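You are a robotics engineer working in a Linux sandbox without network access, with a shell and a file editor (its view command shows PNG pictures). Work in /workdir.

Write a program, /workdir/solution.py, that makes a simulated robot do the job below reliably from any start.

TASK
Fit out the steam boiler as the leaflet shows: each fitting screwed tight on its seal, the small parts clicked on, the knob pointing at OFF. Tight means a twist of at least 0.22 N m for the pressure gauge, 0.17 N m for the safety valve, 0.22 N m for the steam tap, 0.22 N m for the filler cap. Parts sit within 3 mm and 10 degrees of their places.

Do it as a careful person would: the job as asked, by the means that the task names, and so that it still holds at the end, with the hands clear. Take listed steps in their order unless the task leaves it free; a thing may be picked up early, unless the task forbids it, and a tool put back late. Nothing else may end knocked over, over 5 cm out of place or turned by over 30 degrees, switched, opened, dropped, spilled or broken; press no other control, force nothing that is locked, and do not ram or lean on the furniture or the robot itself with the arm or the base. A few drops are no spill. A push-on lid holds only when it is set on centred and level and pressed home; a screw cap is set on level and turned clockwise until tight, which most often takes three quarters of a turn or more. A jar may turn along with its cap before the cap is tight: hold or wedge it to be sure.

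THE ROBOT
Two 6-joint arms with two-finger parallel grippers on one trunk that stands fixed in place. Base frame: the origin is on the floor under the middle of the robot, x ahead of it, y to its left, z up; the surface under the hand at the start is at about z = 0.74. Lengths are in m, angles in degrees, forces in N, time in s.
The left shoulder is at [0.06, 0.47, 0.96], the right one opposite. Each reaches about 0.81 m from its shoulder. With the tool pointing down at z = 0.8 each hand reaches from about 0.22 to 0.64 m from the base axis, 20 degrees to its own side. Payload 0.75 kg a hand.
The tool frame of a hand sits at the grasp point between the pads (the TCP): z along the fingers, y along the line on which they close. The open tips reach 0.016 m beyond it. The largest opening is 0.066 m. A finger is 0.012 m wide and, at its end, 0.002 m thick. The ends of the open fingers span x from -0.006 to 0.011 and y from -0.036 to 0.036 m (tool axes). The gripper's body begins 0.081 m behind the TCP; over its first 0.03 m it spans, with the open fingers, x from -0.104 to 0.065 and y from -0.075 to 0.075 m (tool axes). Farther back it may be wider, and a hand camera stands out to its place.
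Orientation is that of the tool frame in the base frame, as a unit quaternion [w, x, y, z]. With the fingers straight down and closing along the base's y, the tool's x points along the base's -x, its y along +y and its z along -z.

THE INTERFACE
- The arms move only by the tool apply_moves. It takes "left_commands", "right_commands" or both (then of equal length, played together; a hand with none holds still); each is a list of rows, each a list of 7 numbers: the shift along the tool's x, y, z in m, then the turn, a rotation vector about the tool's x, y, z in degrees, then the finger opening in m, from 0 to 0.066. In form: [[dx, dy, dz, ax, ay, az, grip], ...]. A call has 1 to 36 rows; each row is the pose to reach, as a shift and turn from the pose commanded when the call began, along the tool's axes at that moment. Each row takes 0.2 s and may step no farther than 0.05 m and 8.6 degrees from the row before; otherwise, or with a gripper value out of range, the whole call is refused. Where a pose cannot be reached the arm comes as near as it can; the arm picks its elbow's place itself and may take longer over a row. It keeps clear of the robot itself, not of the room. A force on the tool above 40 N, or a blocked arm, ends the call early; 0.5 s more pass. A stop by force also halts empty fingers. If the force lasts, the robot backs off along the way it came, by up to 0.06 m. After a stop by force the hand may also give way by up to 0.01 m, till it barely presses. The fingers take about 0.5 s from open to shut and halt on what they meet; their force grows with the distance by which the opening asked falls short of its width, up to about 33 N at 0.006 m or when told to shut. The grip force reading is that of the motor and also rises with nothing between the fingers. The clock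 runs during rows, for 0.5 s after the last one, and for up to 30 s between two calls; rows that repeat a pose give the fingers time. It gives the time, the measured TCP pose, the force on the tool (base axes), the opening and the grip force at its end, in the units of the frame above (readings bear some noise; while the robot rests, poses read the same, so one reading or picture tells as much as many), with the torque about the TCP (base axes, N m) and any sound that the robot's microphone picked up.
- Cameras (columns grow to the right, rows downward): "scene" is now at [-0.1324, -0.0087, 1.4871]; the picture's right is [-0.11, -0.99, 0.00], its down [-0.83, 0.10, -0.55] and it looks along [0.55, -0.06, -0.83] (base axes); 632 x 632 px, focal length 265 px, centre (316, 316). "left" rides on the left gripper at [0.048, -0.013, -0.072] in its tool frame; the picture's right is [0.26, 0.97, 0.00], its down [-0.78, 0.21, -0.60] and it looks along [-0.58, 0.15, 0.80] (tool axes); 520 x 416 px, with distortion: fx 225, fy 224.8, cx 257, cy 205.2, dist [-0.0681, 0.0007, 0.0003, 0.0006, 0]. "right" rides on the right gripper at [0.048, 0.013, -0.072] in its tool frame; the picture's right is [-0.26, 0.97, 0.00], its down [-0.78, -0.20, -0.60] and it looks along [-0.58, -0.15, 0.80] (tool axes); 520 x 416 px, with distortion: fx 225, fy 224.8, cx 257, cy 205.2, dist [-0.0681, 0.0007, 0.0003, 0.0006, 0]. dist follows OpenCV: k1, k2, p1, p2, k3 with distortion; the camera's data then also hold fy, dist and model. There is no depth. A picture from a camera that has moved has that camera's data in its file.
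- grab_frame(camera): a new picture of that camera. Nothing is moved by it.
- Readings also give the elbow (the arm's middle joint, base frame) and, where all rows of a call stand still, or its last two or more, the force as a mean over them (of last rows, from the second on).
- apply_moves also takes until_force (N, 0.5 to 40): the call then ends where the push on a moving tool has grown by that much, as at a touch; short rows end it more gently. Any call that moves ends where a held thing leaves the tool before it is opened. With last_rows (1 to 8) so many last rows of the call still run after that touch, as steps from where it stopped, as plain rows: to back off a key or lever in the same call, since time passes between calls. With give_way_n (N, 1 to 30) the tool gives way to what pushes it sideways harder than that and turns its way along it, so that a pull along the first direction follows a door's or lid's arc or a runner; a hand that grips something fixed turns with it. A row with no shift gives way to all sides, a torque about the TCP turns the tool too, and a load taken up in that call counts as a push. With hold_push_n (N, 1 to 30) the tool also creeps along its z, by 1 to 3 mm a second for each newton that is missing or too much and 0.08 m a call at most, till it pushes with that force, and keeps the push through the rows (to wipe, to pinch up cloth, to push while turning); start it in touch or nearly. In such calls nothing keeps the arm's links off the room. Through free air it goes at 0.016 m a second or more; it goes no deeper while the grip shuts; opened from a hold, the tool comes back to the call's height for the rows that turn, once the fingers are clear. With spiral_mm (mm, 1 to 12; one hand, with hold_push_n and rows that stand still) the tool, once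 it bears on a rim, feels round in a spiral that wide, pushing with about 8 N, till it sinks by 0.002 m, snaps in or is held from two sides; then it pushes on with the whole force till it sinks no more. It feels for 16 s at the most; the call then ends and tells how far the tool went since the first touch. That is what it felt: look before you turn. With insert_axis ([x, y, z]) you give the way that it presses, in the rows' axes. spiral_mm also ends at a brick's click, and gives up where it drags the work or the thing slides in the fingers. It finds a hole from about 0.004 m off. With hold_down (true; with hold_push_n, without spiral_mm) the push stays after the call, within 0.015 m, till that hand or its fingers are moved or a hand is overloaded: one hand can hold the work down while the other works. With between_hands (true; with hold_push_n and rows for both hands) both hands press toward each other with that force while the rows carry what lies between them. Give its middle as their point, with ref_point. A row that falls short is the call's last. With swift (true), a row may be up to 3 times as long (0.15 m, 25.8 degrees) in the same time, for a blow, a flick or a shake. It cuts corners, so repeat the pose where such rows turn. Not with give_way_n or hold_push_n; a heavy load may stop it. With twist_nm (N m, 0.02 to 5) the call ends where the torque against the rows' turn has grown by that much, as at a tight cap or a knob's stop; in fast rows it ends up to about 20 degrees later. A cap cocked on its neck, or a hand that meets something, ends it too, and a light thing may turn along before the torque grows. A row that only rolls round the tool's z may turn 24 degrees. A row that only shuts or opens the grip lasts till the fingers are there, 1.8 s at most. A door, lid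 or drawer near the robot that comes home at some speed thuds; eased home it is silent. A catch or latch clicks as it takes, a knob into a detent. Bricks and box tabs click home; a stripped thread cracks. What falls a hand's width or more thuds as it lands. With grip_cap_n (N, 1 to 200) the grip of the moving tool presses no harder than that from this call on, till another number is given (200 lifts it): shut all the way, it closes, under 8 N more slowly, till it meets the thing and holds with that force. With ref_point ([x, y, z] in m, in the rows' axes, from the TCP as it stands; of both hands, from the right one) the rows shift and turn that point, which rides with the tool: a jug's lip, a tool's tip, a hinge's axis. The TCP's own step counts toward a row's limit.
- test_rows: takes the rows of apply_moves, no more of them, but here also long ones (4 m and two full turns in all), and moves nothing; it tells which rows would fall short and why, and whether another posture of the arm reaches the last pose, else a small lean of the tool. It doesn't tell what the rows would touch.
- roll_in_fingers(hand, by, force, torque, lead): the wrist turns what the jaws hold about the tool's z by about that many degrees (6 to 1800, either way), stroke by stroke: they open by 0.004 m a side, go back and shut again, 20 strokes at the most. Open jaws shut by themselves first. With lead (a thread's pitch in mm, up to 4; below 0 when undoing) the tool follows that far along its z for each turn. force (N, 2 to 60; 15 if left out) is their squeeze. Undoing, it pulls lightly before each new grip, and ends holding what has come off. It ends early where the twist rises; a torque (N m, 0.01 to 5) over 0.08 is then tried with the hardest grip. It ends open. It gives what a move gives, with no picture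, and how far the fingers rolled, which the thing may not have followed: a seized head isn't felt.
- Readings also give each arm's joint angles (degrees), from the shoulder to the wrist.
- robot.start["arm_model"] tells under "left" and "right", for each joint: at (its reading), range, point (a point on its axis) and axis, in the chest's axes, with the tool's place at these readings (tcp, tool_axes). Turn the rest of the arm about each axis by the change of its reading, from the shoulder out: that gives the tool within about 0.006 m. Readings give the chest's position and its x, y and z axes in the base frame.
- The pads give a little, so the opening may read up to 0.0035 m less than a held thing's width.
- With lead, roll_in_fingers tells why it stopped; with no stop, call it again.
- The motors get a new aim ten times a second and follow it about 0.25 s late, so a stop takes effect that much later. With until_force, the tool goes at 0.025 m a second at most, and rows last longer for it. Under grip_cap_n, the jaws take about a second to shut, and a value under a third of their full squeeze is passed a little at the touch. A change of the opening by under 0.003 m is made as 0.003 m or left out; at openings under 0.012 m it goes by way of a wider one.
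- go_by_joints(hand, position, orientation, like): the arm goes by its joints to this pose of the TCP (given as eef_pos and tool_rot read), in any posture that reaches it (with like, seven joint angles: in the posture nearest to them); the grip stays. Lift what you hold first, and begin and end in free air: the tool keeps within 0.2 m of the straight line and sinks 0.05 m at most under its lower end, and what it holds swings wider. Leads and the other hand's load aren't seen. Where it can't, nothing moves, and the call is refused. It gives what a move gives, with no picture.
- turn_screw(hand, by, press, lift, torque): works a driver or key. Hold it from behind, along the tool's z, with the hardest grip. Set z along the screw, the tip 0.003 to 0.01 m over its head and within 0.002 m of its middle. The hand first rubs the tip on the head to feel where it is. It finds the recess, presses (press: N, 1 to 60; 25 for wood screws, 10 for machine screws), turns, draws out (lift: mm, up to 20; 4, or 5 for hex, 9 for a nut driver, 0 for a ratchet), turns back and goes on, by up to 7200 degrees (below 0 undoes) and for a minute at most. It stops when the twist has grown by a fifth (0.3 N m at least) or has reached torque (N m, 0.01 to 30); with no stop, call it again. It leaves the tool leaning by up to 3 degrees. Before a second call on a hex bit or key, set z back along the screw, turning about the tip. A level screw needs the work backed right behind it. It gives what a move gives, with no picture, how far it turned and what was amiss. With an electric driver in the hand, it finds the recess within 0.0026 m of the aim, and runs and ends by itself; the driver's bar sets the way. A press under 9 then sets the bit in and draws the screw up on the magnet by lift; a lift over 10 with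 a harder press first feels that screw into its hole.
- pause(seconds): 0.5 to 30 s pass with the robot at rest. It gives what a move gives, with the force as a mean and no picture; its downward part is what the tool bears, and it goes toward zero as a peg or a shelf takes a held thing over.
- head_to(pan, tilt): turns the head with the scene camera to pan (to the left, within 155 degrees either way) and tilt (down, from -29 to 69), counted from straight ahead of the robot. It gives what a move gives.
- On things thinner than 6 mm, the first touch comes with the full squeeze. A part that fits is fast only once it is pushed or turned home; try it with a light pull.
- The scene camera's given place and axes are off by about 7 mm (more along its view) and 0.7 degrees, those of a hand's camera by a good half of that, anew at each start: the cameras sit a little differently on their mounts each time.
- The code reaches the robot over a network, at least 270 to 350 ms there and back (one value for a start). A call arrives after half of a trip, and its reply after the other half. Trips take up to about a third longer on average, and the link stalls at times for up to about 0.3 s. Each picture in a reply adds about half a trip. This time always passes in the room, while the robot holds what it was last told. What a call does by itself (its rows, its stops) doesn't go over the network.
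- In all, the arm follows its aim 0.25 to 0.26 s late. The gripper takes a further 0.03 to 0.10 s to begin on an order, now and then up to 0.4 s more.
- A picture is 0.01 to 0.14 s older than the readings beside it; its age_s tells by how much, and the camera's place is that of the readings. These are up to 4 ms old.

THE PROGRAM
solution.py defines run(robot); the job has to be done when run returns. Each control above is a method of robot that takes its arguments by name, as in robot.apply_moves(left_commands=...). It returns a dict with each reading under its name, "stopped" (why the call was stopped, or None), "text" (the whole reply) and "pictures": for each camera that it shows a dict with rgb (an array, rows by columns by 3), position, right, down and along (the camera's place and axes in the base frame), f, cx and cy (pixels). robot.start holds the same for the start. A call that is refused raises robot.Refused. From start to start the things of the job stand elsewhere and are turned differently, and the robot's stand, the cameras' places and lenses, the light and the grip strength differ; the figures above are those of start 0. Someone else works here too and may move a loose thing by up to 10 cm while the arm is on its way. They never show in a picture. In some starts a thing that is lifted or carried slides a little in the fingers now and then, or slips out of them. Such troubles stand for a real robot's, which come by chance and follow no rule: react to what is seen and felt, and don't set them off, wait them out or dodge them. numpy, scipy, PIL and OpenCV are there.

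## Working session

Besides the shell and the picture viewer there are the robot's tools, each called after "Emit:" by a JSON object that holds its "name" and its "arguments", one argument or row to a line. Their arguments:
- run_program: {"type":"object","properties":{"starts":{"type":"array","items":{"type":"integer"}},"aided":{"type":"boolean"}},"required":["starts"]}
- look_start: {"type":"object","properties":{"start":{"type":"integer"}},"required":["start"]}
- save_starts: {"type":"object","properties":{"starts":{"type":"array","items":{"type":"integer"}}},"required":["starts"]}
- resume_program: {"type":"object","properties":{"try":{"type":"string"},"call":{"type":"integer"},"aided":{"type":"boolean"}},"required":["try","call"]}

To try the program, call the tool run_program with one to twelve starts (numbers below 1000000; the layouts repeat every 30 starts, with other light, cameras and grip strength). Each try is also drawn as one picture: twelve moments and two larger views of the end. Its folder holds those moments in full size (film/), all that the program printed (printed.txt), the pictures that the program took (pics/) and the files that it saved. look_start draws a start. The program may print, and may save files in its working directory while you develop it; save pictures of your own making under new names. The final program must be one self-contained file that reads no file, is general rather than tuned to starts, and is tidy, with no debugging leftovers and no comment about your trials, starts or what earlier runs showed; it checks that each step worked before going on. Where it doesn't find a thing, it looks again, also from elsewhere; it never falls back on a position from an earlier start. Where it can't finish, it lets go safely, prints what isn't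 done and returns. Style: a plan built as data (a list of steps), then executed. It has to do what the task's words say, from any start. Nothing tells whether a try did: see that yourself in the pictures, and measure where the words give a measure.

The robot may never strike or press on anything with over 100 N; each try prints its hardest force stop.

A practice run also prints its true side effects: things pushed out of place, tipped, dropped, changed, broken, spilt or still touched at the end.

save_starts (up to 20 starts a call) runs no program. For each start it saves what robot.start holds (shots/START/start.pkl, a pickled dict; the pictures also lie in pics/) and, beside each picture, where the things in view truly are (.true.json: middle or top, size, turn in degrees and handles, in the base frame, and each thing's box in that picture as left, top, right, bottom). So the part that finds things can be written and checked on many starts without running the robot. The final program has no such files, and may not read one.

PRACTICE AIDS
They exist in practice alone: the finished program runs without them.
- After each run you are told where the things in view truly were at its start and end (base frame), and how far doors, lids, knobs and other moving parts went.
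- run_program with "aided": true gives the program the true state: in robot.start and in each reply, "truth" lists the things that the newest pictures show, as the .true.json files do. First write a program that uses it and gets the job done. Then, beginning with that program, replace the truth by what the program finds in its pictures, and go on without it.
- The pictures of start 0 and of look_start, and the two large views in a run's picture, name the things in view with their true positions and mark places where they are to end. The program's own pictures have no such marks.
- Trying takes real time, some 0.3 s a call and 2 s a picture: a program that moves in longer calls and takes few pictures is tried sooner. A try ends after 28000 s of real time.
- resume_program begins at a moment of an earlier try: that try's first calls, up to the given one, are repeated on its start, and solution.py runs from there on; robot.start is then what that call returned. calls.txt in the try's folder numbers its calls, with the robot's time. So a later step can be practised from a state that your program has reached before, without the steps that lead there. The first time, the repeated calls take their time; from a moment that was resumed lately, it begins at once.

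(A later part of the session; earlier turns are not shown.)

```bash
cd /workdir; cat > tab.py <<'E'
import json,glob,collections
T=collections.defaultdict(dict)
for s in range(32):
    for c in ['scene','left','right']:
        try: d=json.load(open(f'shots/{s}/pics/000_{c}.true.json'))
        except Exception as e: continue
        for t in d['things']:
            T[t['name']][s]=t
for n in T:
    print('==',n)
    for s,t in T[n].items():
        ex={k:v for k,v in t.items() if k not in('name','centre','size','yaw','tilt','foot_top_z','box')}
        print(s,t['centre'],t['size'],t['yaw'],t['tilt'],t['foot_top_z'],ex if ex else '')
E
python3 tab.py | head -700
```

```text
== blue seal
0 [0.454, 0.379, 0.764] [0.024, 0.024, 0.004] -118.0 0 [0.762, 0.766] 
1 [0.507, 0.446, 0.764] [0.024, 0.024, 0.004] -89.0 0 [0.762, 0.766] 
2 [0.54, 0.315, 0.764] [0.024, 0.024, 0.004] -68.0 0 [0.762, 0.766] 
3 [0.525, 0.285, 0.764] [0.024, 0.024, 0.004] -96.0 0 [0.762, 0.766] 
4 [0.508, 0.372, 0.764] [0.024, 0.024, 0.004] -58.0 0 [0.762, 0.766] 
6 [0.369, 0.36, 0.764] [0.024, 0.024, 0.004] -82.0 0 [0.762, 0.766] 
7 [0.441, 0.448, 0.764] [0.024, 0.024, 0.004] -54.0 0 [0.762, 0.766] 
8 [0.461, 0.338, 0.764] [0.024, 0.024, 0.004] -113.0 0 [0.762, 0.766] 
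9 [0.546, 0.442, 0.764] [0.024, 0.024, 0.004] -107.0 0 [0.762, 0.766] 
11 [0.332, 0.28, 0.764] [0.024, 0.024, 0.004] -68.0 0 [0.762, 0.766] 
12 [0.474, 0.241, 0.764] [0.024, 0.024, 0.004] -56.0 0 [0.762, 0.766] 
13 [0.466, 0.304, 0.764] [0.024, 0.024, 0.004] -96.0 0 [0.762, 0.766] 
14 [0.483, 0.463, 0.764] [0.024, 0.024, 0.004] -63.0 0 [0.762, 0.766] 
15 [0.443, 0.341, 0.764] [0.024, 0.024, 0.004] -85.0 0 [0.762, 0.766] 
16 [0.472, 0.359, 0.764] [0.024, 0.024, 0.004] -99.0 0 [0.762, 0.766] 
17 [0.38, 0.309, 0.764] [0.024, 0.024, 0.004] -82.0 0 [0.762, 0.766] 
18 [0.505, 0.262, 0.764] [0.024, 0.024, 0.004] -88.0 0 [0.762, 0.766] 
19 [0.46, 0.4, 0.764] [0.024, 0.024, 0.004] -90.0 0 [0.762, 0.766] 
20 [0.433, 0.369, 0.764] [0.024, 0.024, 0.004] -66.0 0 [0.762, 0.766] 
21 [0.457, 0.431, 0.764] [0.024, 0.024, 0.004] -97.0 0 [0.762, 0.766] 
22 [0.499, 0.396, 0.764] [0.024, 0.024, 0.004] -100.0 0 [0.762, 0.766] 
23 [0.505, 0.364, 0.764] [0.024, 0.024, 0.004] -76.0 0 [0.762, 0.766] 
25 [0.541, 0.286, 0.764] [0.024, 0.024, 0.004] -77.0 0 [0.762, 0.766] 
26 [0.518, 0.389, 0.764] [0.024, 0.024, 0.004] -92.0 0 [0.762, 0.766] 
27 [0.54, 0.333, 0.764] [0.024, 0.024, 0.004] -111.0 0 [0.762, 0.766] 
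30 [0.454, 0.379, 0.764] [0.024, 0.024, 0.004] -118.0 0 [0.762, 0.766] 
== red seal
0 [0.421, 0.317, 0.764] [0.027, 0.027, 0.004] -118.0 0 [0.762, 0.766] 
1 [0.509, 0.376, 0.764] [0.027, 0.027, 0.004] -89.0 0 [0.762, 0.766] 
2 [0.566, 0.25, 0.764] [0.027, 0.027, 0.004] -68.0 0 [0.762, 0.766] 
3 [0.518, 0.215, 0.764] [0.027, 0.027, 0.004] -96.0 0 [0.762, 0.766] 
4 [0.545, 0.313, 0.764] [0.027, 0.027, 0.004] -58.0 0 [0.762, 0.766] 
5 [0.475, 0.34, 0.764] [0.027, 0.027, 0.004] -101.0 0 [0.762, 0.766] 
6 [0.379, 0.291, 0.764] [0.027, 0.027, 0.004] -82.0 0 [0.762, 0.766] 
7 [0.482, 0.391, 0.764] [0.027, 0.027, 0.004] -54.0 0 [0.762, 0.766] 
8 [0.434, 0.274, 0.764] [0.027, 0.027, 0.004] -113.0 0 [0.762, 0.766] 
9 [0.525, 0.375, 0.764] [0.027, 0.027, 0.004] -107.0 0 [0.762, 0.766] 
10 [0.502, 0.353, 0.764] [0.027, 0.027, 0.004] -61.0 0 [0.762, 0.766] 
11 [0.358, 0.215, 0.764] [0.027, 0.027, 0.004] -68.0 0 [0.762, 0.766] 
12 [0.513, 0.183, 0.764] [0.027, 0.027, 0.004] -56.0 0 [0.762, 0.766] 
13 [0.46, 0.234, 0.764] [0.027, 0.027, 0.004] -96.0 0 [0.762, 0.766] 
14 [0.515, 0.4, 0.764] [0.027, 0.027, 0.004] -63.0 0 [0.762, 0.766] 
15 [0.449, 0.272, 0.764] [0.027, 0.027, 0.004] -85.0 0 [0.762, 0.766] 
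16 [0.461, 0.29, 0.764] [0.027, 0.027, 0.004] -99.0 0 [0.762, 0.766] 
17 [0.39, 0.24, 0.764] [0.027, 0.027, 0.004] -82.0 0 [0.762, 0.766] 
18 [0.508, 0.192, 0.764] [0.027, 0.027, 0.004] -88.0 0 [0.762, 0.766] 
19 [0.46, 0.33, 0.764] [0.027, 0.027, 0.004] -90.0 0 [0.762, 0.766] 
20 [0.461, 0.305, 0.764] [0.027, 0.027, 0.004] -66.0 0 [0.762, 0.766] 
21 [0.448, 0.362, 0.764] [0.027, 0.027, 0.004] -97.0 0 [0.762, 0.766] 
22 [0.487, 0.327, 0.764] [0.027, 0.027, 0.004] -100.0 0 [0.762, 0.766] 
23 [0.523, 0.296, 0.764] [0.027, 0.027, 0.004] -76.0 0 [0.762, 0.766] 
24 [0.492, 0.362, 0.764] [0.027, 0.027, 0.004] -93.0 0 [0.762, 0.766] 
25 [0.557, 0.218, 0.764] [0.027, 0.027, 0.004] -77.0 0 [0.762, 0.766] 
26 [0.516, 0.319, 0.764] [0.027, 0.027, 0.004] -92.0 0 [0.762, 0.766] 
27 [0.515, 0.267, 0.764] [0.027, 0.027, 0.004] -111.0 0 [0.762, 0.766] 
28 [0.513, 0.253, 0.764] [0.027, 0.027, 0.004] -82.0 0 [0.762, 0.766] 
29 [0.534, 0.309, 0.764] [0.027, 0.027, 0.004] -78.0 0 [0.762, 0.766] 
30 [0.421, 0.317, 0.764] [0.027, 0.027, 0.004] -118.0 0 [0.762, 0.766] 
31 [0.509, 0.376, 0.764] [0.027, 0.027, 0.004] -89.0 0 [0.762, 0.766] 
== green seal
0 [0.52, 0.344, 0.764] [0.03, 0.03, 0.004] -118.0 0 [0.762, 0.766] 
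1 [0.582, 0.448, 0.764] [0.03, 0.03, 0.004] -89.0 0 [0.762, 0.766] 
2 [0.61, 0.343, 0.764] [0.03, 0.03, 0.004] -68.0 0 [0.762, 0.766] 
3 [0.6, 0.277, 0.764] [0.03, 0.03, 0.004] -96.0 0 [0.762, 0.766] 
4 [0.571, 0.413, 0.764] [0.03, 0.03, 0.004] -58.0 0 [0.762, 0.766] 
5 [0.562, 0.394, 0.764] [0.03, 0.03, 0.004] -101.0 0 [0.762, 0.766] 
6 [0.444, 0.371, 0.764] [0.03, 0.03, 0.004] -82.0 0 [0.762, 0.766] 
7 [0.502, 0.492, 0.764] [0.03, 0.03, 0.004] -54.0 0 [0.762, 0.766] 
8 [0.53, 0.309, 0.764] [0.03, 0.03, 0.004] -113.0 0 [0.762, 0.766] 
9 [0.618, 0.42, 0.764] [0.03, 0.03, 0.004] -107.0 0 [0.762, 0.766] 
10 [0.534, 0.45, 0.764] [0.03, 0.03, 0.004] -61.0 0 [0.762, 0.766] 
11 [0.401, 0.308, 0.764] [0.03, 0.03, 0.004] -68.0 0 [0.762, 0.766] 
12 [0.536, 0.283, 0.764] [0.03, 0.03, 0.004] -56.0 0 [0.762, 0.766] 
13 [0.541, 0.296, 0.764] [0.03, 0.03, 0.004] -96.0 0 [0.762, 0.766] 
14 [0.551, 0.496, 0.764] [0.03, 0.03, 0.004] -63.0 0 [0.762, 0.766] 
15 [0.518, 0.348, 0.764] [0.03, 0.03, 0.004] -85.0 0 [0.762, 0.766] 
16 [0.546, 0.347, 0.764] [0.03, 0.03, 0.004] -99.0 0 [0.762, 0.766] 
17 [0.454, 0.319, 0.764] [0.03, 0.03, 0.004] -82.0 0 [0.762, 0.766] 
18 [0.58, 0.265, 0.764] [0.03, 0.03, 0.004] -88.0 0 [0.762, 0.766] 
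19 [0.535, 0.4, 0.764] [0.03, 0.03, 0.004] -90.0 0 [0.762, 0.766] 
20 [0.501, 0.4, 0.764] [0.03, 0.03, 0.004] -66.0 0 [0.762, 0.766] 
21 [0.531, 0.422, 0.764] [0.03, 0.03, 0.004] -97.0 0 [0.762, 0.766] 
22 [0.573, 0.383, 0.764] [0.03, 0.03, 0.004] -100.0 0 [0.762, 0.766] 
23 [0.578, 0.382, 0.764] [0.03, 0.03, 0.004] -76.0 0 [0.762, 0.766] 
25 [0.614, 0.303, 0.764] [0.03, 0.03, 0.004] -77.0 0 [0.762, 0.766] 
26 [0.593, 0.387, 0.764] [0.03, 0.03, 0.004] -92.0 0 [0.762, 0.766] 
27 [0.61, 0.306, 0.764] [0.03, 0.03, 0.004] -111.0 0 [0.762, 0.766] 
28 [0.577, 0.333, 0.764] [0.03, 0.03, 0.004] -82.0 0 [0.762, 0.766] 
29 [0.593, 0.393, 0.764] [0.03, 0.03, 0.004] -78.0 0 [0.762, 0.766] 
30 [0.52, 0.344, 0.764] [0.03, 0.03, 0.004] -118.0 0 [0.762, 0.766] 
== black seal
0 [0.487, 0.282, 0.764] [0.052, 0.052, 0.004] -118.0 0 [0.762, 0.766] 
1 [0.584, 0.378, 0.764] [0.052, 0.052, 0.004] -89.0 0 [0.762, 0.766] 
2 [0.636, 0.278, 0.764] [0.052, 0.052, 0.004] -68.0 0 [0.762, 0.766] 
3 [0.593, 0.207, 0.764] [0.052, 0.052, 0.004] -96.0 0 [0.762, 0.766] 
4 [0.609, 0.353, 0.764] [0.052, 0.052, 0.004] -58.0 0 [0.762, 0.766] 
5 [0.548, 0.326, 0.764] [0.052, 0.052, 0.004] -101.0 0 [0.762, 0.766] 
6 [0.453, 0.301, 0.764] [0.052, 0.052, 0.004] -82.0 0 [0.762, 0.766] 
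7 [0.543, 0.435, 0.764] [0.052, 0.052, 0.004] -54.0 0 [0.762, 0.766] 
8 [0.503, 0.245, 0.764] [0.052, 0.052, 0.004] -113.0 0 [0.762, 0.766] 
9 [0.597, 0.353, 0.764] [0.052, 0.052, 0.004] -107.0 0 [0.762, 0.766] 
10 [0.568, 0.389, 0.764] [0.052, 0.052, 0.004] -61.0 0 [0.762, 0.766] 
11 [0.428, 0.243, 0.764] [0.052, 0.052, 0.004] -68.0 0 [0.762, 0.766] 
12 [0.575, 0.225, 0.764] [0.052, 0.052, 0.004] -56.0 0 [0.762, 0.766] 
13 [0.534, 0.227, 0.764] [0.052, 0.052, 0.004] -96.0 0 [0.762, 0.766] 
14 [0.582, 0.434, 0.764] [0.052, 0.052, 0.004] -63.0 0 [0.762, 0.766] 
15 [0.523, 0.278, 0.764] [0.052, 0.052, 0.004] -85.0 0 [0.762, 0.766] 
16 [0.535, 0.278, 0.764] [0.052, 0.052, 0.004] -99.0 0 [0.762, 0.766] 
17 [0.464, 0.25, 0.764] [0.052, 0.052, 0.004] -82.0 0 [0.762, 0.766] 
18 [0.583, 0.195, 0.764] [0.052, 0.052, 0.004] -88.0 0 [0.762, 0.766] 
19 [0.535, 0.33, 0.764] [0.052, 0.052, 0.004] -90.0 0 [0.762, 0.766] 
20 [0.53, 0.336, 0.764] [0.052, 0.052, 0.004] -66.0 0 [0.762, 0.766] 
21 [0.523, 0.353, 0.764] [0.052, 0.052, 0.004] -97.0 0 [0.762, 0.766] 
22 [0.561, 0.314, 0.764] [0.052, 0.052, 0.004] -100.0 0 [0.762, 0.766] 
23 [0.595, 0.314, 0.764] [0.052, 0.052, 0.004] -76.0 0 [0.762, 0.766] 
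24 [0.567, 0.357, 0.764] [0.052, 0.052, 0.004] -93.0 0 [0.762, 0.766] 
25 [0.63, 0.235, 0.764] [0.052, 0.052, 0.004] -77.0 0 [0.762, 0.766] 
26 [0.591, 0.317, 0.764] [0.052, 0.052, 0.004] -92.0 0 [0.762, 0.766] 
27 [0.585, 0.24, 0.764] [0.052, 0.052, 0.004] -111.0 0 [0.762, 0.766] 
28 [0.587, 0.263, 0.764] [0.052, 0.052, 0.004] -82.0 0 [0.762, 0.766] 
29 [0.607, 0.324, 0.764] [0.052, 0.052, 0.004] -78.0 0 [0.762, 0.766] 
30 [0.488, 0.282, 0.764] [0.052, 0.052, 0.004] -118.0 0 [0.762, 0.766] 
31 [0.584, 0.378, 0.764] [0.052, 0.052, 0.004] -89.0 0 [0.762, 0.766] 
== strainer
0 [0.291, 0.23, 0.759] [0.036, 0.036, 0.038] 105.0 0 [0.74, 0.778] 
1 [0.413, 0.493, 0.759] [0.036, 0.036, 0.038] 38.0 0 [0.74, 0.778] 
2 [0.333, 0.272, 0.759] [0.036, 0.036, 0.038] -127.0 0 [0.74, 0.778] 
3 [0.365, 0.199, 0.759] [0.036, 0.036, 0.038] -171.0 0 [0.74, 0.778] 
4 [0.352, 0.346, 0.759] [0.036, 0.036, 0.038] 160.0 0 [0.74, 0.778] 
5 [0.343, 0.398, 0.759] [0.036, 0.036, 0.038] -115.0 0 [0.74, 0.778] 
6 [0.544, 0.359, 0.759] [0.036, 0.036, 0.038] 143.0 0 [0.74, 0.778] 
7 [0.309, 0.444, 0.759] [0.036, 0.036, 0.038] -17.0 0 [0.74, 0.778] 
8 [0.337, 0.265, 0.759] [0.036, 0.036, 0.038] -64.0 0 [0.74, 0.778] 
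9 [0.372, 0.312, 0.759] [0.036, 0.036, 0.038] 167.0 0 [0.74, 0.778] 
10 [0.369, 0.337, 0.759] [0.036, 0.036, 0.038] -24.0 0 [0.74, 0.778] 
11 [0.606, 0.095, 0.759] [0.036, 0.036, 0.038] -137.0 0 [0.74, 0.778] 
13 [0.274, 0.373, 0.759] [0.036, 0.036, 0.038] 41.0 0 [0.74, 0.778] 
14 [0.306, 0.284, 0.759] [0.036, 0.036, 0.038] 25.0 0 [0.74, 0.778] 
15 [0.336, 0.214, 0.759] [0.036, 0.036, 0.038] 31.0 0 [0.74, 0.778] 
16 [0.361, 0.238, 0.759] [0.036, 0.036, 0.038] 127.0 0 [0.74, 0.778] 
17 [0.487, 0.415, 0.759] [0.036, 0.036, 0.038] 53.0 0 [0.74, 0.778] 
18 [0.569, 0.416, 0.759] [0.036, 0.036, 0.038] 15.0 0 [0.74, 0.778] 
19 [0.348, 0.356, 0.759] [0.036, 0.036, 0.038] -2.0 0 [0.74, 0.778] 
20 [0.557, 0.496, 0.759] [0.036, 0.036, 0.038] 102.0 0 [0.74, 0.778] 
21 [0.512, 0.529, 0.759] [0.036, 0.036, 0.038] 44.0 0 [0.74, 0.778] 
22 [0.339, 0.332, 0.759] [0.036, 0.036, 0.038] -166.0 0 [0.74, 0.778] 
23 [0.388, 0.13, 0.759] [0.036, 0.036, 0.038] 174.0 0 [0.74, 0.778] 
24 [0.353, 0.262, 0.759] [0.036, 0.036, 0.038] -157.0 0 [0.74, 0.778] 
25 [0.38, 0.329, 0.759] [0.036, 0.036, 0.038] -54.0 0 [0.74, 0.778] 
26 [0.32, 0.124, 0.759] [0.036, 0.036, 0.038] 115.0 0 [0.74, 0.778] 
27 [0.442, 0.144, 0.759] [0.036, 0.036, 0.038] -9.0 0 [0.74, 0.778] 
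28 [0.36, 0.225, 0.759] [0.036, 0.036, 0.038] 65.0 0 [0.74, 0.778] 
29 [0.426, 0.458, 0.759] [0.036, 0.036, 0.038] -107.0 0 [0.74, 0.778] 
30 [0.291, 0.23, 0.759] [0.036, 0.036, 0.038] 105.0 0 [0.74, 0.778] 
31 [0.413, 0.493, 0.759] [0.036, 0.036, 0.038] 38.0 0 [0.74, 0.778] 
== pressure gauge
0 [0.568, -0.437, 0.762] [0.05, 0.05, 0.045] 49.0 0 [0.74, 0.785] 
1 [0.33, -0.059, 0.762] [0.05, 0.05, 0.045] 100.0 0 [0.74, 0.785] 
2 [0.337, -0.143, 0.762] [0.05, 0.05, 0.045] 113.0 0 [0.74, 0.785] 
3 [0.68, -0.437, 0.762] [0.05, 0.05, 0.045] -82.0 0 [0.74, 0.785] 
5 [0.604, -0.074, 0.762] [0.05, 0.05, 0.045] -105.0 0 [0.74, 0.785] 
6 [0.355, -0.367, 0.762] [0.05, 0.05, 0.045] 95.0 0 [0.74, 0.785] 
7 [0.49, -0.227, 0.772] [0.05, 0.05, 0.045] 36.0 0 [0.75, 0.795] 
8 [0.551, -0.24, 0.762] [0.05, 0.05, 0.045] 22.0 0 [0.74, 0.785] 
9 [0.661, -0.211, 0.762] [0.05, 0.05, 0.045] -45.0 0 [0.74, 0.785] 
10 [0.592, 0.012, 0.762] [0.05, 0.05, 0.045] -103.0 0 [0.74, 0.785] 
11 [0.291, -0.201, 0.762] [0.05, 0.05, 0.045] 163.0 0 [0.74, 0.785] 
12 [0.517, -0.556, 0.762] [0.05, 0.05, 0.045] 164.0 0 [0.74, 0.785] 
13 [0.711, -0.369, 0.762] [0.05, 0.05, 0.045] -5.0 0 [0.74, 0.785] 
14 [0.594, -0.116, 0.772] [0.05, 0.05, 0.045] -124.0 0 [0.75, 0.795] 
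15 [0.306, -0.06, 0.762] [0.05, 0.05, 0.045] 142.0 0 [0.74, 0.785] 
16 [0.438, -0.251, 0.762] [0.05, 0.05, 0.045] -163.0 0 [0.74, 0.785] 
17 [0.587, -0.222, 0.762] [0.05, 0.05, 0.045] -86.0 0 [0.74, 0.785] 
18 [0.646, -0.15, 0.762] [0.05, 0.05, 0.045] 100.0 0 [0.74, 0.785] 
19 [0.291, 0.05, 0.762] [0.05, 0.05, 0.045] -156.0 0 [0.74, 0.785] 
20 [0.533, -0.154, 0.76] [0.05, 0.05, 0.045] -176.0 65 [0.721, 0.8] 
21 [0.352, -0.381, 0.762] [0.05, 0.05, 0.045] -148.0 0 [0.74, 0.785] 
22 [0.57, -0.146, 0.762] [0.05, 0.05, 0.045] -124.0 0 [0.74, 0.785] 
23 [0.392, -0.002, 0.762] [0.05, 0.05, 0.045] -112.0 0 [0.74, 0.785] 
24 [0.607, -0.066, 0.762] [0.05, 0.05, 0.045] 93.0 0 [0.74, 0.785] 
25 [0.477, -0.297, 0.762] [0.05, 0.05, 0.045] 134.0 0 [0.74, 0.785] 
26 [0.561, -0.451, 0.762] [0.05, 0.05, 0.045] 22.0 0 [0.74, 0.785] 
27 [0.754, -0.36, 0.762] [0.05, 0.05, 0.045] 151.0 0 [0.74, 0.785] 
28 [0.633, -0.106, 0.762] [0.05, 0.05, 0.045] 57.0 0 [0.74, 0.785] 
29 [0.452, -0.127, 0.762] [0.05, 0.05, 0.045] -54.0 0 [0.74, 0.785] 
30 [0.568, -0.437, 0.762] [0.05, 0.05, 0.045] 49.0 0 [0.74, 0.785] 
31 [0.33, -0.059, 0.762] [0.05, 0.05, 0.045] 100.0 0 [0.74, 0.785] 
== safety valve
0 [0.642, -0.297, 0.753] [0.025, 0.028, 0.066] 118.0 89 [0.74, 0.765] 
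1 [0.553, -0.322, 0.762] [0.025, 0.028, 0.066] -156.0 90 [0.749, 0.776] 
2 [0.58, -0.449, 0.763] [0.025, 0.028, 0.066] -31.0 89 [0.75, 0.775] 
3 [0.655, -0.26, 0.753] [0.025, 0.028, 0.066] 134.0 89 [0.74, 0.765] 
4 [0.307, -0.347, 0.753] [0.025, 0.028, 0.066] 113.0 89 [0.74, 0.765] 
5 [0.354, -0.378, 0.753] [0.025, 0.028, 0.066] -91.0 89 [0.74, 0.765] 
6 [0.306, -0.061, 0.753] [0.025, 0.028, 0.066] -47.0 89 [0.74, 0.765] 
7 [0.326, 0.063, 0.753] [0.025, 0.028, 0.066] -97.0 89 [0.74, 0.765] 
8 [0.395, -0.407, 0.753] [0.025, 0.028, 0.066] -116.0 89 [0.74, 0.765] 
9 [0.371, -0.292, 0.753] [0.025, 0.028, 0.066] 14.0 89 [0.74, 0.765] 
10 [0.572, -0.233, 0.752] [0.025, 0.028, 0.066] 31.0 90 [0.739, 0.766] 
11 [0.649, -0.309, 0.752] [0.025, 0.028, 0.066] 117.0 90 [0.739, 0.766] 
12 [0.291, -0.462, 0.753] [0.025, 0.028, 0.066] 103.0 89 [0.74, 0.765] 
13 [0.575, -0.265, 0.758] [0.025, 0.028, 0.066] 86.0 108 [0.733, 0.783] 
14 [0.4, -0.085, 0.752] [0.025, 0.028, 0.066] -14.0 90 [0.739, 0.766] 
15 [0.448, -0.229, 0.753] [0.025, 0.028, 0.066] 105.0 91 [0.738, 0.767] 
16 [0.313, -0.237, 0.753] [0.025, 0.028, 0.066] 29.0 89 [0.74, 0.765] 
17 [0.572, -0.362, 0.763] [0.025, 0.028, 0.066] 40.0 89 [0.75, 0.775] 
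18 [0.677, -0.371, 0.753] [0.025, 0.028, 0.066] 173.0 89 [0.74, 0.765] 
19 [0.629, -0.188, 0.753] [0.025, 0.028, 0.066] -87.0 89 [0.74, 0.765] 
20 [0.299, -0.205, 0.752] [0.025, 0.028, 0.066] -145.0 90 [0.739, 0.766] 
21 [0.709, -0.259, 0.752] [0.025, 0.028, 0.066] 62.0 90 [0.739, 0.766] 
22 [0.433, -0.437, 0.753] [0.025, 0.028, 0.066] -19.0 89 [0.74, 0.765] 
23 [0.445, -0.355, 0.753] [0.025, 0.028, 0.066] -78.0 89 [0.74, 0.765] 
24 [0.436, -0.13, 0.761] [0.025, 0.028, 0.066] 93.0 94 [0.746, 0.776] 
25 [0.387, -0.165, 0.753] [0.025, 0.028, 0.066] 113.0 89 [0.74, 0.765] 
26 [0.328, -0.324, 0.753] [0.025, 0.028, 0.066] 61.0 89 [0.74, 0.765] 
27 [0.362, -0.476, 0.753] [0.025, 0.028, 0.066] -131.0 89 [0.74, 0.765] 
28 [0.558, -0.308, 0.763] [0.025, 0.028, 0.066] -74.0 89 [0.75, 0.775] 
29 [0.68, -0.34, 0.753] [0.025, 0.028, 0.066] 10.0 89 [0.74, 0.765] 
30 [0.642, -0.298, 0.753] [0.025, 0.028, 0.066] 118.0 89 [0.74, 0.765] 
31 [0.553, -0.322, 0.762] [0.025, 0.028, 0.066] -156.0 90 [0.749, 0.776] 
< truncated lines 222-286 >
... [0.528, -0.553, 0.748] [0.039, 0.039, 0.016] -112.0 0 [0.74, 0.756] 
3 [0.466, -0.489, 0.748] [0.039, 0.039, 0.016] -86.0 0 [0.74, 0.756] 
4 [0.414, -0.27, 0.748] [0.039, 0.039, 0.016] 94.0 0 [0.74, 0.756] 
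5 [0.307, -0.246, 0.748] [0.039, 0.039, 0.016] 153.0 0 [0.74, 0.756] 
6 [0.359, -0.097, 0.748] [0.039, 0.039, 0.016] -2.0 0 [0.74, 0.756] 
7 [0.393, -0.296, 0.748] [0.039, 0.039, 0.016] -108.0 0 [0.74, 0.756] 
8 [0.309, -0.34, 0.748] [0.039, 0.039, 0.016] -155.0 0 [0.74, 0.756] 
9 [0.421, -0.223, 0.748] [0.039, 0.039, 0.016] 87.0 0 [0.74, 0.756] 
10 [0.374, -0.155, 0.748] [0.039, 0.039, 0.016] 66.0 0 [0.74, 0.756] 
11 [0.298, -0.054, 0.748] [0.039, 0.039, 0.016] -152.0 0 [0.74, 0.756] 
12 [0.595, -0.282, 0.748] [0.039, 0.039, 0.016] 69.0 0 [0.74, 0.756] 
13 [0.352, -0.327, 0.748] [0.039, 0.039, 0.016] 49.0 0 [0.74, 0.756] 
14 [0.315, -0.243, 0.748] [0.039, 0.039, 0.016] 25.0 0 [0.74, 0.756] 
15 [0.582, -0.503, 0.748] [0.039, 0.039, 0.016] -18.0 0 [0.74, 0.756] 
16 [0.329, 0.016, 0.748] [0.039, 0.039, 0.016] 164.0 0 [0.74, 0.756] 
17 [0.344, -0.103, 0.748] [0.039, 0.039, 0.016] 24.0 0 [0.74, 0.756] 
18 [0.35, -0.213, 0.748] [0.039, 0.039, 0.016] -151.0 0 [0.74, 0.756] 
19 [0.304, -0.227, 0.748] [0.039, 0.039, 0.016] -54.0 0 [0.74, 0.756] 
20 [0.634, -0.385, 0.748] [0.039, 0.039, 0.016] -118.0 0 [0.74, 0.756] 
21 [0.307, -0.252, 0.748] [0.039, 0.039, 0.016] -28.0 0 [0.74, 0.756] 
22 [0.53, -0.435, 0.748] [0.039, 0.039, 0.016] -164.0 0 [0.74, 0.756] 
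23 [0.491, -0.185, 0.748] [0.039, 0.039, 0.016] -103.0 0 [0.74, 0.756] 
24 [0.273, 0.012, 0.748] [0.039, 0.039, 0.016] 14.0 0 [0.74, 0.756] 
25 [0.383, -0.08, 0.748] [0.039, 0.039, 0.016] -36.0 0 [0.74, 0.756] 
26 [0.35, -0.123, 0.748] [0.039, 0.039, 0.016] -180.0 0 [0.74, 0.756] 
27 [0.348, -0.188, 0.748] [0.039, 0.039, 0.016] 130.0 0 [0.74, 0.756] 
28 [0.336, 0.032, 0.748] [0.039, 0.039, 0.016] -63.0 0 [0.74, 0.756] 
29 [0.352, 0.023, 0.748] [0.039, 0.039, 0.016] 86.0 0 [0.74, 0.756] 
30 [0.374, -0.261, 0.748] [0.039, 0.039, 0.016] -95.0 0 [0.74, 0.756] 
31 [0.369, 0.024, 0.748] [0.039, 0.039, 0.016] -173.0 0 [0.74, 0.756] 
== green lamp lens
0 [0.317, -0.006, 0.748] [0.02, 0.02, 0.017] -40.0 0 [0.74, 0.757] 
1 [0.341, 0.134, 0.748] [0.02, 0.02, 0.017] -123.0 0 [0.74, 0.757] 
2 [0.562, 0.145, 0.748] [0.02, 0.02, 0.017] 55.0 0 [0.74, 0.757] 
3 [0.403, 0.263, 0.748] [0.02, 0.02, 0.017] -41.0 0 [0.74, 0.757] 
4 [0.324, 0.14, 0.748] [0.02, 0.02, 0.017] -124.0 0 [0.74, 0.757] 
6 [0.337, 0.102, 0.748] [0.02, 0.02, 0.017] 2.0 0 [0.74, 0.757] 
7 [0.572, 0.279, 0.748] [0.02, 0.02, 0.017] -122.0 0 [0.74, 0.757] 
8 [0.323, 0.325, 0.748] [0.02, 0.02, 0.017] 58.0 0 [0.74, 0.757] 
9 [0.352, 0.105, 0.748] [0.02, 0.02, 0.017] -60.0 0 [0.74, 0.757] 
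10 [0.27, 0.321, 0.748] [0.02, 0.02, 0.017] -57.0 0 [0.74, 0.757] 
11 [0.287, 0.066, 0.748] [0.02, 0.02, 0.017] 62.0 0 [0.74, 0.757] 
12 [0.361, 0.182, 0.748] [0.02, 0.02, 0.017] 170.0 0 [0.74, 0.757] 
13 [0.596, 0.124, 0.748] [0.02, 0.02, 0.017] 55.0 0 [0.74, 0.757] 
15 [0.407, 0.193, 0.748] [0.02, 0.02, 0.017] 29.0 0 [0.74, 0.757] 
16 [0.663, 0.428, 0.748] [0.02, 0.02, 0.017] -5.0 0 [0.74, 0.757] 
17 [0.348, 0.067, 0.748] [0.02, 0.02, 0.017] 67.0 0 [0.74, 0.757] 
18 [0.591, 0.09, 0.748] [0.02, 0.02, 0.017] 150.0 0 [0.74, 0.757] 
20 [0.34, 0.14, 0.748] [0.02, 0.02, 0.017] 82.0 0 [0.74, 0.757] 
21 [0.361, 0.251, 0.748] [0.02, 0.02, 0.017] 47.0 0 [0.74, 0.757] 
22 [0.3, 0.136, 0.748] [0.02, 0.02, 0.017] 85.0 0 [0.74, 0.757] 
23 [0.606, 0.198, 0.748] [0.02, 0.02, 0.017] 128.0 0 [0.74, 0.757] 
24 [0.361, 0.314, 0.748] [0.02, 0.02, 0.017] 51.0 0 [0.74, 0.757] 
25 [0.41, 0.005, 0.748] [0.02, 0.02, 0.017] 69.0 0 [0.74, 0.757] 
26 [0.398, 0.215, 0.748] [0.02, 0.02, 0.017] -141.0 0 [0.74, 0.757] 
27 [0.358, 0.224, 0.748] [0.02, 0.02, 0.017] 171.0 0 [0.74, 0.757] 
28 [0.418, 0.285, 0.748] [0.02, 0.02, 0.017] 163.0 0 [0.74, 0.757] 
29 [0.604, 0.498, 0.748] [0.02, 0.02, 0.017] -105.0 0 [0.74, 0.757] 
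30 [0.317, -0.007, 0.748] [0.02, 0.02, 0.017] -40.0 0 [0.74, 0.757] 
31 [0.341, 0.134, 0.748] [0.02, 0.02, 0.017] -123.0 0 [0.74, 0.757] 
== heat knob
0 [0.69, -0.181, 0.75] [0.033, 0.033, 0.02] -176.0 0 [0.74, 0.76] 
1 [0.592, -0.402, 0.75] [0.033, 0.033, 0.02] -164.0 0 [0.74, 0.76] 
2 [0.336, -0.434, 0.75] [0.033, 0.033, 0.02] 135.0 0 [0.74, 0.76] 
3 [0.363, -0.137, 0.75] [0.033, 0.033, 0.02] -179.0 0 [0.74, 0.76] 
4 [0.337, -0.037, 0.75] [0.033, 0.033, 0.02] -26.0 0 [0.74, 0.76] 
5 [0.724, -0.22, 0.75] [0.033, 0.033, 0.02] 177.0 0 [0.74, 0.76] 
6 [0.454, -0.316, 0.75] [0.033, 0.033, 0.02] -66.0 0 [0.74, 0.76] 
7 [0.275, -0.036, 0.75] [0.033, 0.033, 0.02] -177.0 0 [0.74, 0.76] 
8 [0.376, -0.296, 0.75] [0.033, 0.033, 0.02] -114.0 0 [0.74, 0.76] 
9 [0.636, -0.382, 0.75] [0.033, 0.033, 0.02] -34.0 0 [0.74, 0.76] 
10 [0.311, -0.331, 0.75] [0.033, 0.033, 0.02] -123.0 0 [0.74, 0.76] 
11 [0.33, -0.369, 0.75] [0.033, 0.033, 0.02] -18.0 0 [0.74, 0.76] 
12 [0.631, -0.444, 0.75] [0.033, 0.033, 0.02] 156.0 0 [0.74, 0.76] 
13 [0.338, -0.476, 0.75] [0.033, 0.033, 0.02] 135.0 0 [0.74, 0.76] 
14 [0.285, -0.033, 0.75] [0.033, 0.033, 0.02] 53.0 0 [0.74, 0.76] 
15 [0.372, -0.345, 0.75] [0.033, 0.033, 0.02] 140.0 0 [0.74, 0.76] 
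16 [0.348, -0.323, 0.75] [0.033, 0.033, 0.02] -92.0 0 [0.74, 0.76] 
17 [0.421, -0.255, 0.75] [0.033, 0.033, 0.02] 79.0 0 [0.74, 0.76] 
18 [0.34, -0.402, 0.75] [0.033, 0.033, 0.02] 17.0 0 [0.74, 0.76] 
19 [0.27, -0.366, 0.75] [0.033, 0.033, 0.02] 110.0 0 [0.74, 0.76] 
20 [0.358, 0.02, 0.75] [0.033, 0.033, 0.02] 57.0 0 [0.74, 0.76] 
21 [0.523, -0.415, 0.75] [0.033, 0.033, 0.02] 115.0 0 [0.74, 0.76] 
22 [0.287, -0.12, 0.75] [0.033, 0.033, 0.02] -3.0 0 [0.74, 0.76] 
23 [0.365, -0.331, 0.75] [0.033, 0.033, 0.02] -26.0 0 [0.74, 0.76] 
24 [0.517, -0.372, 0.75] [0.033, 0.033, 0.02] -112.0 0 [0.74, 0.76] 
25 [0.387, -0.347, 0.75] [0.033, 0.033, 0.02] 129.0 0 [0.74, 0.76] 
26 [0.397, -0.319, 0.75] [0.033, 0.033, 0.02] -113.0 0 [0.74, 0.76] 
27 [0.35, -0.4, 0.75] [0.033, 0.033, 0.02] -60.0 0 [0.74, 0.76] 
28 [0.428, -0.371, 0.75] [0.033, 0.033, 0.02] 26.0 0 [0.74, 0.76] 
29 [0.487, -0.395, 0.75] [0.033, 0.033, 0.02] 130.0 0 [0.74, 0.76] 
30 [0.69, -0.182, 0.75] [0.033, 0.033, 0.02] -176.0 0 [0.74, 0.76] 
31 [0.592, -0.402, 0.75] [0.033, 0.033, 0.02] -164.0 0 [0.74, 0.76] 
== blue outlet stopper
0 [0.388, -0.465, 0.75] [0.02, 0.02, 0.036] -123.0 91 [0.738, 0.762] 
1 [0.361, -0.346, 0.75] [0.02, 0.02, 0.036] -136.0 91 [0.738, 0.762] 
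2 [0.421, -0.275, 0.75] [0.02, 0.02, 0.036] 83.0 91 [0.737, 0.763] 
3 [0.347, 0.147, 0.75] [0.02, 0.02, 0.036] 113.0 91 [0.738, 0.762] 
4 [0.516, -0.12, 0.75] [0.02, 0.02, 0.036] -1.0 91 [0.738, 0.762] 
5 [0.383, -0.137, 0.75] [0.02, 0.02, 0.036] 97.0 91 [0.738, 0.762] 
6 [0.436, -0.208, 0.75] [0.02, 0.02, 0.036] -48.0 91 [0.739, 0.761] 
7 [0.47, -0.334, 0.75] [0.02, 0.02, 0.036] -109.0 91 [0.739, 0.761] 
8 [0.481, -0.502, 0.75] [0.02, 0.02, 0.036] 137.0 91 [0.74, 0.76] 
9 [0.379, -0.095, 0.75] [0.02, 0.02, 0.036] -140.0 91 [0.738, 0.762] 
10 [0.301, -0.256, 0.75] [0.02, 0.02, 0.036] -141.0 91 [0.738, 0.762] 
11 [0.318, -0.441, 0.75] [0.02, 0.02, 0.036] -138.0 91 [0.738, 0.762] 
12 [0.277, -0.167, 0.75] [0.02, 0.02, 0.036] -116.0 91 [0.738, 0.762] 
13 [0.586, -0.189, 0.75] [0.02, 0.02, 0.036] -80.0 91 [0.739, 0.761] 
14 [0.377, -0.06, 0.75] [0.02, 0.02, 0.036] -77.0 91 [0.738, 0.762] 
15 [0.656, -0.178, 0.75] [0.02, 0.02, 0.036] 98.0 91 [0.737, 0.763] 
16 [0.374, 0.118, 0.75] [0.02, 0.02, 0.036] 136.0 91 [0.738, 0.762] 
17 [0.531, -0.246, 0.75] [0.02, 0.02, 0.036] 49.0 91 [0.739, 0.761] 
18 [0.552, -0.564, 0.75] [0.02, 0.02, 0.036] 7.0 91 [0.737, 0.763] 
19 [0.295, 0.17, 0.75] [0.02, 0.02, 0.036] -167.0 91 [0.738, 0.762] 
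20 [0.634, -0.124, 0.75] [0.02, 0.02, 0.036] -76.0 91 [0.737, 0.763] 
21 [0.337, 0.06, 0.75] [0.02, 0.02, 0.036] -167.0 91 [0.738, 0.762] 
22 [0.396, -0.227, 0.75] [0.02, 0.02, 0.036] -26.0 91 [0.737, 0.763] 
24 [0.286, -0.293, 0.75] [0.02, 0.02, 0.036] 72.0 91 [0.739, 0.761] 
25 [0.511, -0.211, 0.75] [0.02, 0.02, 0.036] 94.0 91 [0.738, 0.762] 
26 [0.345, -0.258, 0.75] [0.02, 0.02, 0.036] -93.0 91 [0.738, 0.762] 
27 [0.324, -0.333, 0.75] [0.02, 0.02, 0.036] -71.0 91 [0.738, 0.762] 
28 [0.443, -0.445, 0.75] [0.02, 0.02, 0.036] -85.0 91 [0.738, 0.762] 
29 [0.331, -0.086, 0.75] [0.02, 0.02, 0.036] 165.0 91 [0.738, 0.762] 
30 [0.388, -0.466, 0.75] [0.02, 0.02, 0.036] -123.0 91 [0.738, 0.762] 
31 [0.361, -0.346, 0.75] [0.02, 0.02, 0.036] -136.0 91 [0.738, 0.762] 
== stopper stand
0 [0.305, -0.205, 0.75] [0.044, 0.044, 0.02] -90.0 0 [0.74, 0.76] 
1 [0.355, -0.155, 0.75] [0.044, 0.044, 0.02] -90.0 0 [0.74, 0.76] 
2 [0.355, -0.255, 0.75] [0.044, 0.044, 0.02] -90.0 0 [0.74, 0.76] 
3 [0.355, -0.255, 0.75] [0.044, 0.044, 0.02] -90.0 0 [0.74, 0.76] 
4 [0.355, -0.155, 0.75] [0.044, 0.044, 0.02] -90.0 0 [0.74, 0.76] 
5 [0.305, -0.155, 0.75] [0.044, 0.044, 0.02] -90.0 0 [0.74, 0.76] 
6 [0.355, -0.155, 0.75] [0.044, 0.044, 0.02] -90.0 0 [0.74, 0.76] 
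7 [0.305, -0.105, 0.75] [0.044, 0.044, 0.02] -90.0 0 [0.74, 0.76] 
8 [0.305, -0.255, 0.75] [0.044, 0.044, 0.02] -90.0 0 [0.74, 0.76] 
9 [0.355, -0.155, 0.75] [0.044, 0.044, 0.02] -90.0 0 [0.74, 0.76] 
10 [0.305, -0.155, 0.75] [0.044, 0.044, 0.02] -90.0 0 [0.74, 0.76] 
11 [0.305, -0.305, 0.75] [0.044, 0.044, 0.02] -90.0 0 [0.74, 0.76] 
12 [0.305, -0.305, 0.75] [0.044, 0.044, 0.02] -90.0 0 [0.74, 0.76] 
13 [0.305, -0.255, 0.75] [0.044, 0.044, 0.02] -90.0 0 [0.74, 0.76] 
14 [0.305, -0.105, 0.75] [0.044, 0.044, 0.02] -90.0 0 [0.74, 0.76] 
15 [0.305, -0.255, 0.75] [0.044, 0.044, 0.02] -90.0 0 [0.74, 0.76] 
16 [0.355, -0.155, 0.75] [0.044, 0.044, 0.02] -90.0 0 [0.74, 0.76] 
17 [0.355, -0.255, 0.75] [0.044, 0.044, 0.02] -90.0 0 [0.74, 0.76] 
18 [0.355, -0.305, 0.75] [0.044, 0.044, 0.02] -90.0 0 [0.74, 0.76] 
19 [0.305, -0.155, 0.75] [0.044, 0.044, 0.02] -90.0 0 [0.74, 0.76] 
20 [0.355, -0.155, 0.75] [0.044, 0.044, 0.02] -90.0 0 [0.74, 0.76] 
21 [0.355, -0.155, 0.75] [0.044, 0.044, 0.02] -90.0 0 [0.74, 0.76] 
22 [0.305, -0.205, 0.75] [0.044, 0.044, 0.02] -90.0 0 [0.74, 0.76] 
23 [0.405, -0.205, 0.75] [0.044, 0.044, 0.02] -90.0 0 [0.74, 0.76] 
24 [0.305, -0.155, 0.75] [0.044, 0.044, 0.02] -90.0 0 [0.74, 0.76] 
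25 [0.405, -0.255, 0.75] [0.044, 0.044, 0.02] -90.0 0 [0.74, 0.76] 
26 [0.355, -0.205, 0.75] [0.044, 0.044, 0.02] -90.0 0 [0.74, 0.76] 
27 [0.355, -0.255, 0.75] [0.044, 0.044, 0.02] -90.0 0 [0.74, 0.76] 
28 [0.355, -0.205, 0.75] [0.044, 0.044, 0.02] -90.0 0 [0.74, 0.76] 
29 [0.355, -0.155, 0.75] [0.044, 0.044, 0.02] -90.0 0 [0.74, 0.76] 
30 [0.305, -0.205, 0.75] [0.044, 0.044, 0.02] -90.0 0 [0.74, 0.76] 
31 [0.355, -0.155, 0.75] [0.044, 0.044, 0.02] -90.0 0 [0.74, 0.76] 
== seal board
0 [0.473, 0.329, 0.754] [0.16, 0.16, 0.028] -118.0 0 [0.74, 0.768] 
4 [0.56, 0.364, 0.754] [0.16, 0.16, 0.028] -58.0 0 [0.74, 0.768] 
5 [0.521, 0.367, 0.754] [0.16, 0.16, 0.028] -101.0 0 [0.74, 0.768] 
6 [0.414, 0.331, 0.754] [0.16, 0.16, 0.028] -82.0 0 [0.74, 0.768] 
8 [0.484, 0.291, 0.754] [0.16, 0.16, 0.028] -113.0 0 [0.74, 0.768] 
12 [0.527, 0.234, 0.754] [0.16, 0.16, 0.028] -56.0 0 [0.74, 0.768] 
13 [0.503, 0.265, 0.754] [0.16, 0.16, 0.028] -96.0 0 [0.74, 0.768] 
14 [0.535, 0.449, 0.754] [0.16, 0.16, 0.028] -63.0 0 [0.74, 0.768] 
15 [0.486, 0.31, 0.754] [0.16, 0.16, 0.028] -85.0 0 [0.74, 0.768] 
16 [0.506, 0.318, 0.754] [0.16, 0.16, 0.028] -99.0 0 [0.74, 0.768] 
17 [0.424, 0.28, 0.754] [0.16, 0.16, 0.028] -82.0 0 [0.74, 0.768] 
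18 [0.547, 0.229, 0.754] [0.16, 0.16, 0.028] -88.0 0 [0.74, 0.768] 
19 [0.5, 0.365, 0.754] [0.16, 0.16, 0.028] -90.0 0 [0.74, 0.768] 
20 [0.483, 0.353, 0.754] [0.16, 0.16, 0.028] -66.0 0 [0.74, 0.768] 
22 [0.532, 0.355, 0.754] [0.16, 0.16, 0.028] -100.0 0 [0.74, 0.768] 
24 [0.534, 0.394, 0.754] [0.16, 0.16, 0.028] -93.0 0 [0.74, 0.768] 
25 [0.588, 0.261, 0.754] [0.16, 0.16, 0.028] -77.0 0 [0.74, 0.768] 
26 [0.557, 0.353, 0.754] [0.16, 0.16, 0.028] -92.0 0 [0.74, 0.768] 
27 [0.565, 0.286, 0.754] [0.16, 0.16, 0.028] -111.0 0 [0.74, 0.768] 
28 [0.547, 0.293, 0.754] [0.16, 0.16, 0.028] -82.0 0 [0.74, 0.768] 
29 [0.566, 0.351, 0.754] [0.16, 0.16, 0.028] -78.0 0 [0.74, 0.768] 
30 [0.473, 0.329, 0.754] [0.16, 0.16, 0.028] -118.0 0 [0.74, 0.768] 
== red lamp lens
1 [0.399, 0.274, 0.748] [0.017, 0.017, 0.017] -76.0 0 [0.74, 0.757] 
2 [0.327, 0.062, 0.748] [0.017, 0.017, 0.017] -59.0 0 [0.74, 0.757] 
3 [0.48, 0.364, 0.748] [0.017, 0.017, 0.017] 23.0 0 [0.74, 0.757] 
5 [0.296, 0.169, 0.748] [0.017, 0.017, 0.017] 131.0 0 [0.74, 0.757] 
8 [0.276, -0.067, 0.748] [0.017, 0.017, 0.017] -156.0 0 [0.74, 0.757] 
9 [0.307, 0.256, 0.748] [0.017, 0.017, 0.017] 25.0 0 [0.74, 0.757] 
11 [0.329, 0.086, 0.748] [0.017, 0.017, 0.017] -66.0 0 [0.74, 0.757] 
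12 [0.298, -0.049, 0.748] [0.017, 0.017, 0.017] 77.0 0 [0.74, 0.757] 
13 [0.374, 0.172, 0.748] [0.017, 0.017, 0.017] 49.0 0 [0.74, 0.757] 
14 [0.449, 0.318, 0.748] [0.017, 0.017, 0.017] 90.0 0 [0.74, 0.757] 
15 [0.274, 0.042, 0.748] [0.017, 0.017, 0.017] 52.0 0 [0.74, 0.757] 
16 [0.361, 0.524, 0.748] [0.017, 0.017, 0.017] -179.0 0 [0.74, 0.757] 
17 [0.345, -0.014, 0.748] [0.017, 0.017, 0.017] 101.0 0 [0.74, 0.757] 
18 [0.349, 0.289, 0.748] [0.017, 0.017, 0.017] -160.0 0 [0.74, 0.757] 
19 [0.454, 0.521, 0.748] [0.017, 0.017, 0.017] 139.0 0 [0.74, 0.757] 
20 [0.326, 0.292, 0.748] [0.017, 0.017, 0.017] -115.0 0 [0.74, 0.757] 
21 [0.32, 0.36, 0.748] [0.017, 0.017, 0.017] 150.0 0 [0.74, 0.757] 
22 [0.317, 0.186, 0.748] [0.017, 0.017, 0.017] 24.0 0 [0.74, 0.757] 
24 [0.283, 0.333, 0.748] [0.017, 0.017, 0.017] 48.0 0 [0.74, 0.757] 
25 [0.601, 0.135, 0.748] [0.017, 0.017, 0.017] 92.0 0 [0.74, 0.757] 
26 [0.376, 0.164, 0.748] [0.017, 0.017, 0.017] 53.0 0 [0.74, 0.757] 
27 [0.316, 0.132, 0.748] [0.017, 0.017, 0.017] 142.0 0 [0.74, 0.757] 
28 [0.346, 0.445, 0.748] [0.017, 0.017, 0.017] 145.0 0 [0.74, 0.757] 
29 [0.353, 0.305, 0.748] [0.017, 0.017, 0.017] -167.0 0 [0.74, 0.757] 
31 [0.399, 0.274, 0.748] [0.017, 0.017, 0.017] -76.0 0 [0.74, 0.757] 
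== fitting board
2 [0.577, -0.393, 0.75] [0.16, 0.16, 0.02] -90.0 0 [0.74, 0.76] 
3 [0.537, -0.354, 0.75] [0.16, 0.16, 0.02] -99.0 0 [0.74, 0.76] 
4 [0.55, -0.255, 0.75] [0.16, 0.16, 0.02] -90.0 0 [0.74, 0.76] 
5 [0.439, -0.294, 0.75] [0.16, 0.16, 0.02] -81.0 0 [0.74, 0.76] 
6 [0.635, -0.299, 0.75] [0.16, 0.16, 0.02] -116.0 0 [0.74, 0.76] 
7 [0.484, -0.169, 0.75] [0.16, 0.16, 0.02] -90.0 0 [0.74, 0.76] 
9 [0.55, -0.255, 0.75] [0.16, 0.16, 0.02] -90.0 0 [0.74, 0.76] 
10 [0.476, -0.292, 0.75] [0.16, 0.16, 0.02] -78.0 0 [0.74, 0.76] 
11 [0.488, -0.421, 0.75] [0.16, 0.16, 0.02] -67.0 0 [0.74, 0.76] 
14 [0.526, -0.185, 0.75] [0.16, 0.16, 0.02] -86.0 0 [0.74, 0.76] 
19 [0.506, -0.269, 0.75] [0.16, 0.16, 0.02] -85.0 0 [0.74, 0.76] 
21 [0.589, -0.251, 0.75] [0.16, 0.16, 0.02] -75.0 0 [0.74, 0.76] 
23 [0.589, -0.327, 0.75] [0.16, 0.16, 0.02] -96.0 0 [0.74, 0.76] 
24 [0.452, -0.23, 0.75] [0.16, 0.16, 0.02] -87.0 0 [0.74, 0.76] 
26 [0.595, -0.269, 0.75] [0.16, 0.16, 0.02] -74.0 0 [0.74, 0.76] 
30 [0.5, -0.305, 0.75] [0.16, 0.16, 0.02] -90.0 0 [0.74, 0.76] 
```

```bash
cd /workdir; mkdir -p dev; cat > solution.py <<'E'
import numpy as np, json
from scipy.spatial.transform import Rotation as Rot
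def q2R(q): return Rot.from_quat([q[1],q[2],q[3],q[0]]).as_matrix()
DOWN=np.diag([-1.,1,-1])
def Rz(a): return Rot.from_euler('z',a,degrees=True).as_matrix()
def Ry(a): return Rot.from_euler('y',a,degrees=True).as_matrix()
class A:
    def __init__(s,robot,h):
        s.r=robot;s.h=h;s.p=np.array(robot.start[h+'_eef_pos']);s.R=q2R(robot.start[h+'_tool_rot']);s.g=0.066
    def go(s,p,R,**k):
        p=np.array(p,float)
        d=s.R.T@(p-s.p); rv=Rot.from_matrix(s.R.T@R).as_rotvec(degrees=True)
        n=int(max(1,np.ceil(np.linalg.norm(d)/0.03),np.ceil(np.linalg.norm(rv)/7)))
        rows=[list(d*(i+1)/n)+list(rv*(i+1)/n)+[s.g] for i in range(n)]
        o=s.r.apply_moves(**{s.h+'_commands':rows},**k)
        s.p=p;s.R=R
        print(o['text']); print({k:(list(v) if k=='pictures' else v) for k,v in o.items() if k not in('text',)})
        return o
def run(robot):
    L=A(robot,'left');R=A(robot,'right')
    R.go([0.3,-0.4,1.05],DOWN)
    L.go([0.3,0.4,1.05],DOWN)
    o=robot.grab_frame(camera='scene'); print(o['text'])
    print(robot.head_to(pan=0,tilt=40)['text'])
    robot.grab_frame(camera='scene')
    L.go([0.45,0.05,1.0],DOWN)
    robot.grab_frame(camera='left')
    L.go([0.58,0.05,0.98],Ry(-25)@DOWN)
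    robot.grab_frame(camera='left')
    L.go([0.62,0.10,0.98],Ry(-25)@DOWN)
    robot.grab_frame(camera='left')
    L.go([0.62,-0.05,0.98],Ry(-25)@DOWN)
    robot.grab_frame(camera='left')
    L.go([0.45,0.0,0.95],Ry(25)@DOWN)
    robot.grab_frame(camera='left')
E
```

```text
(no output)
```

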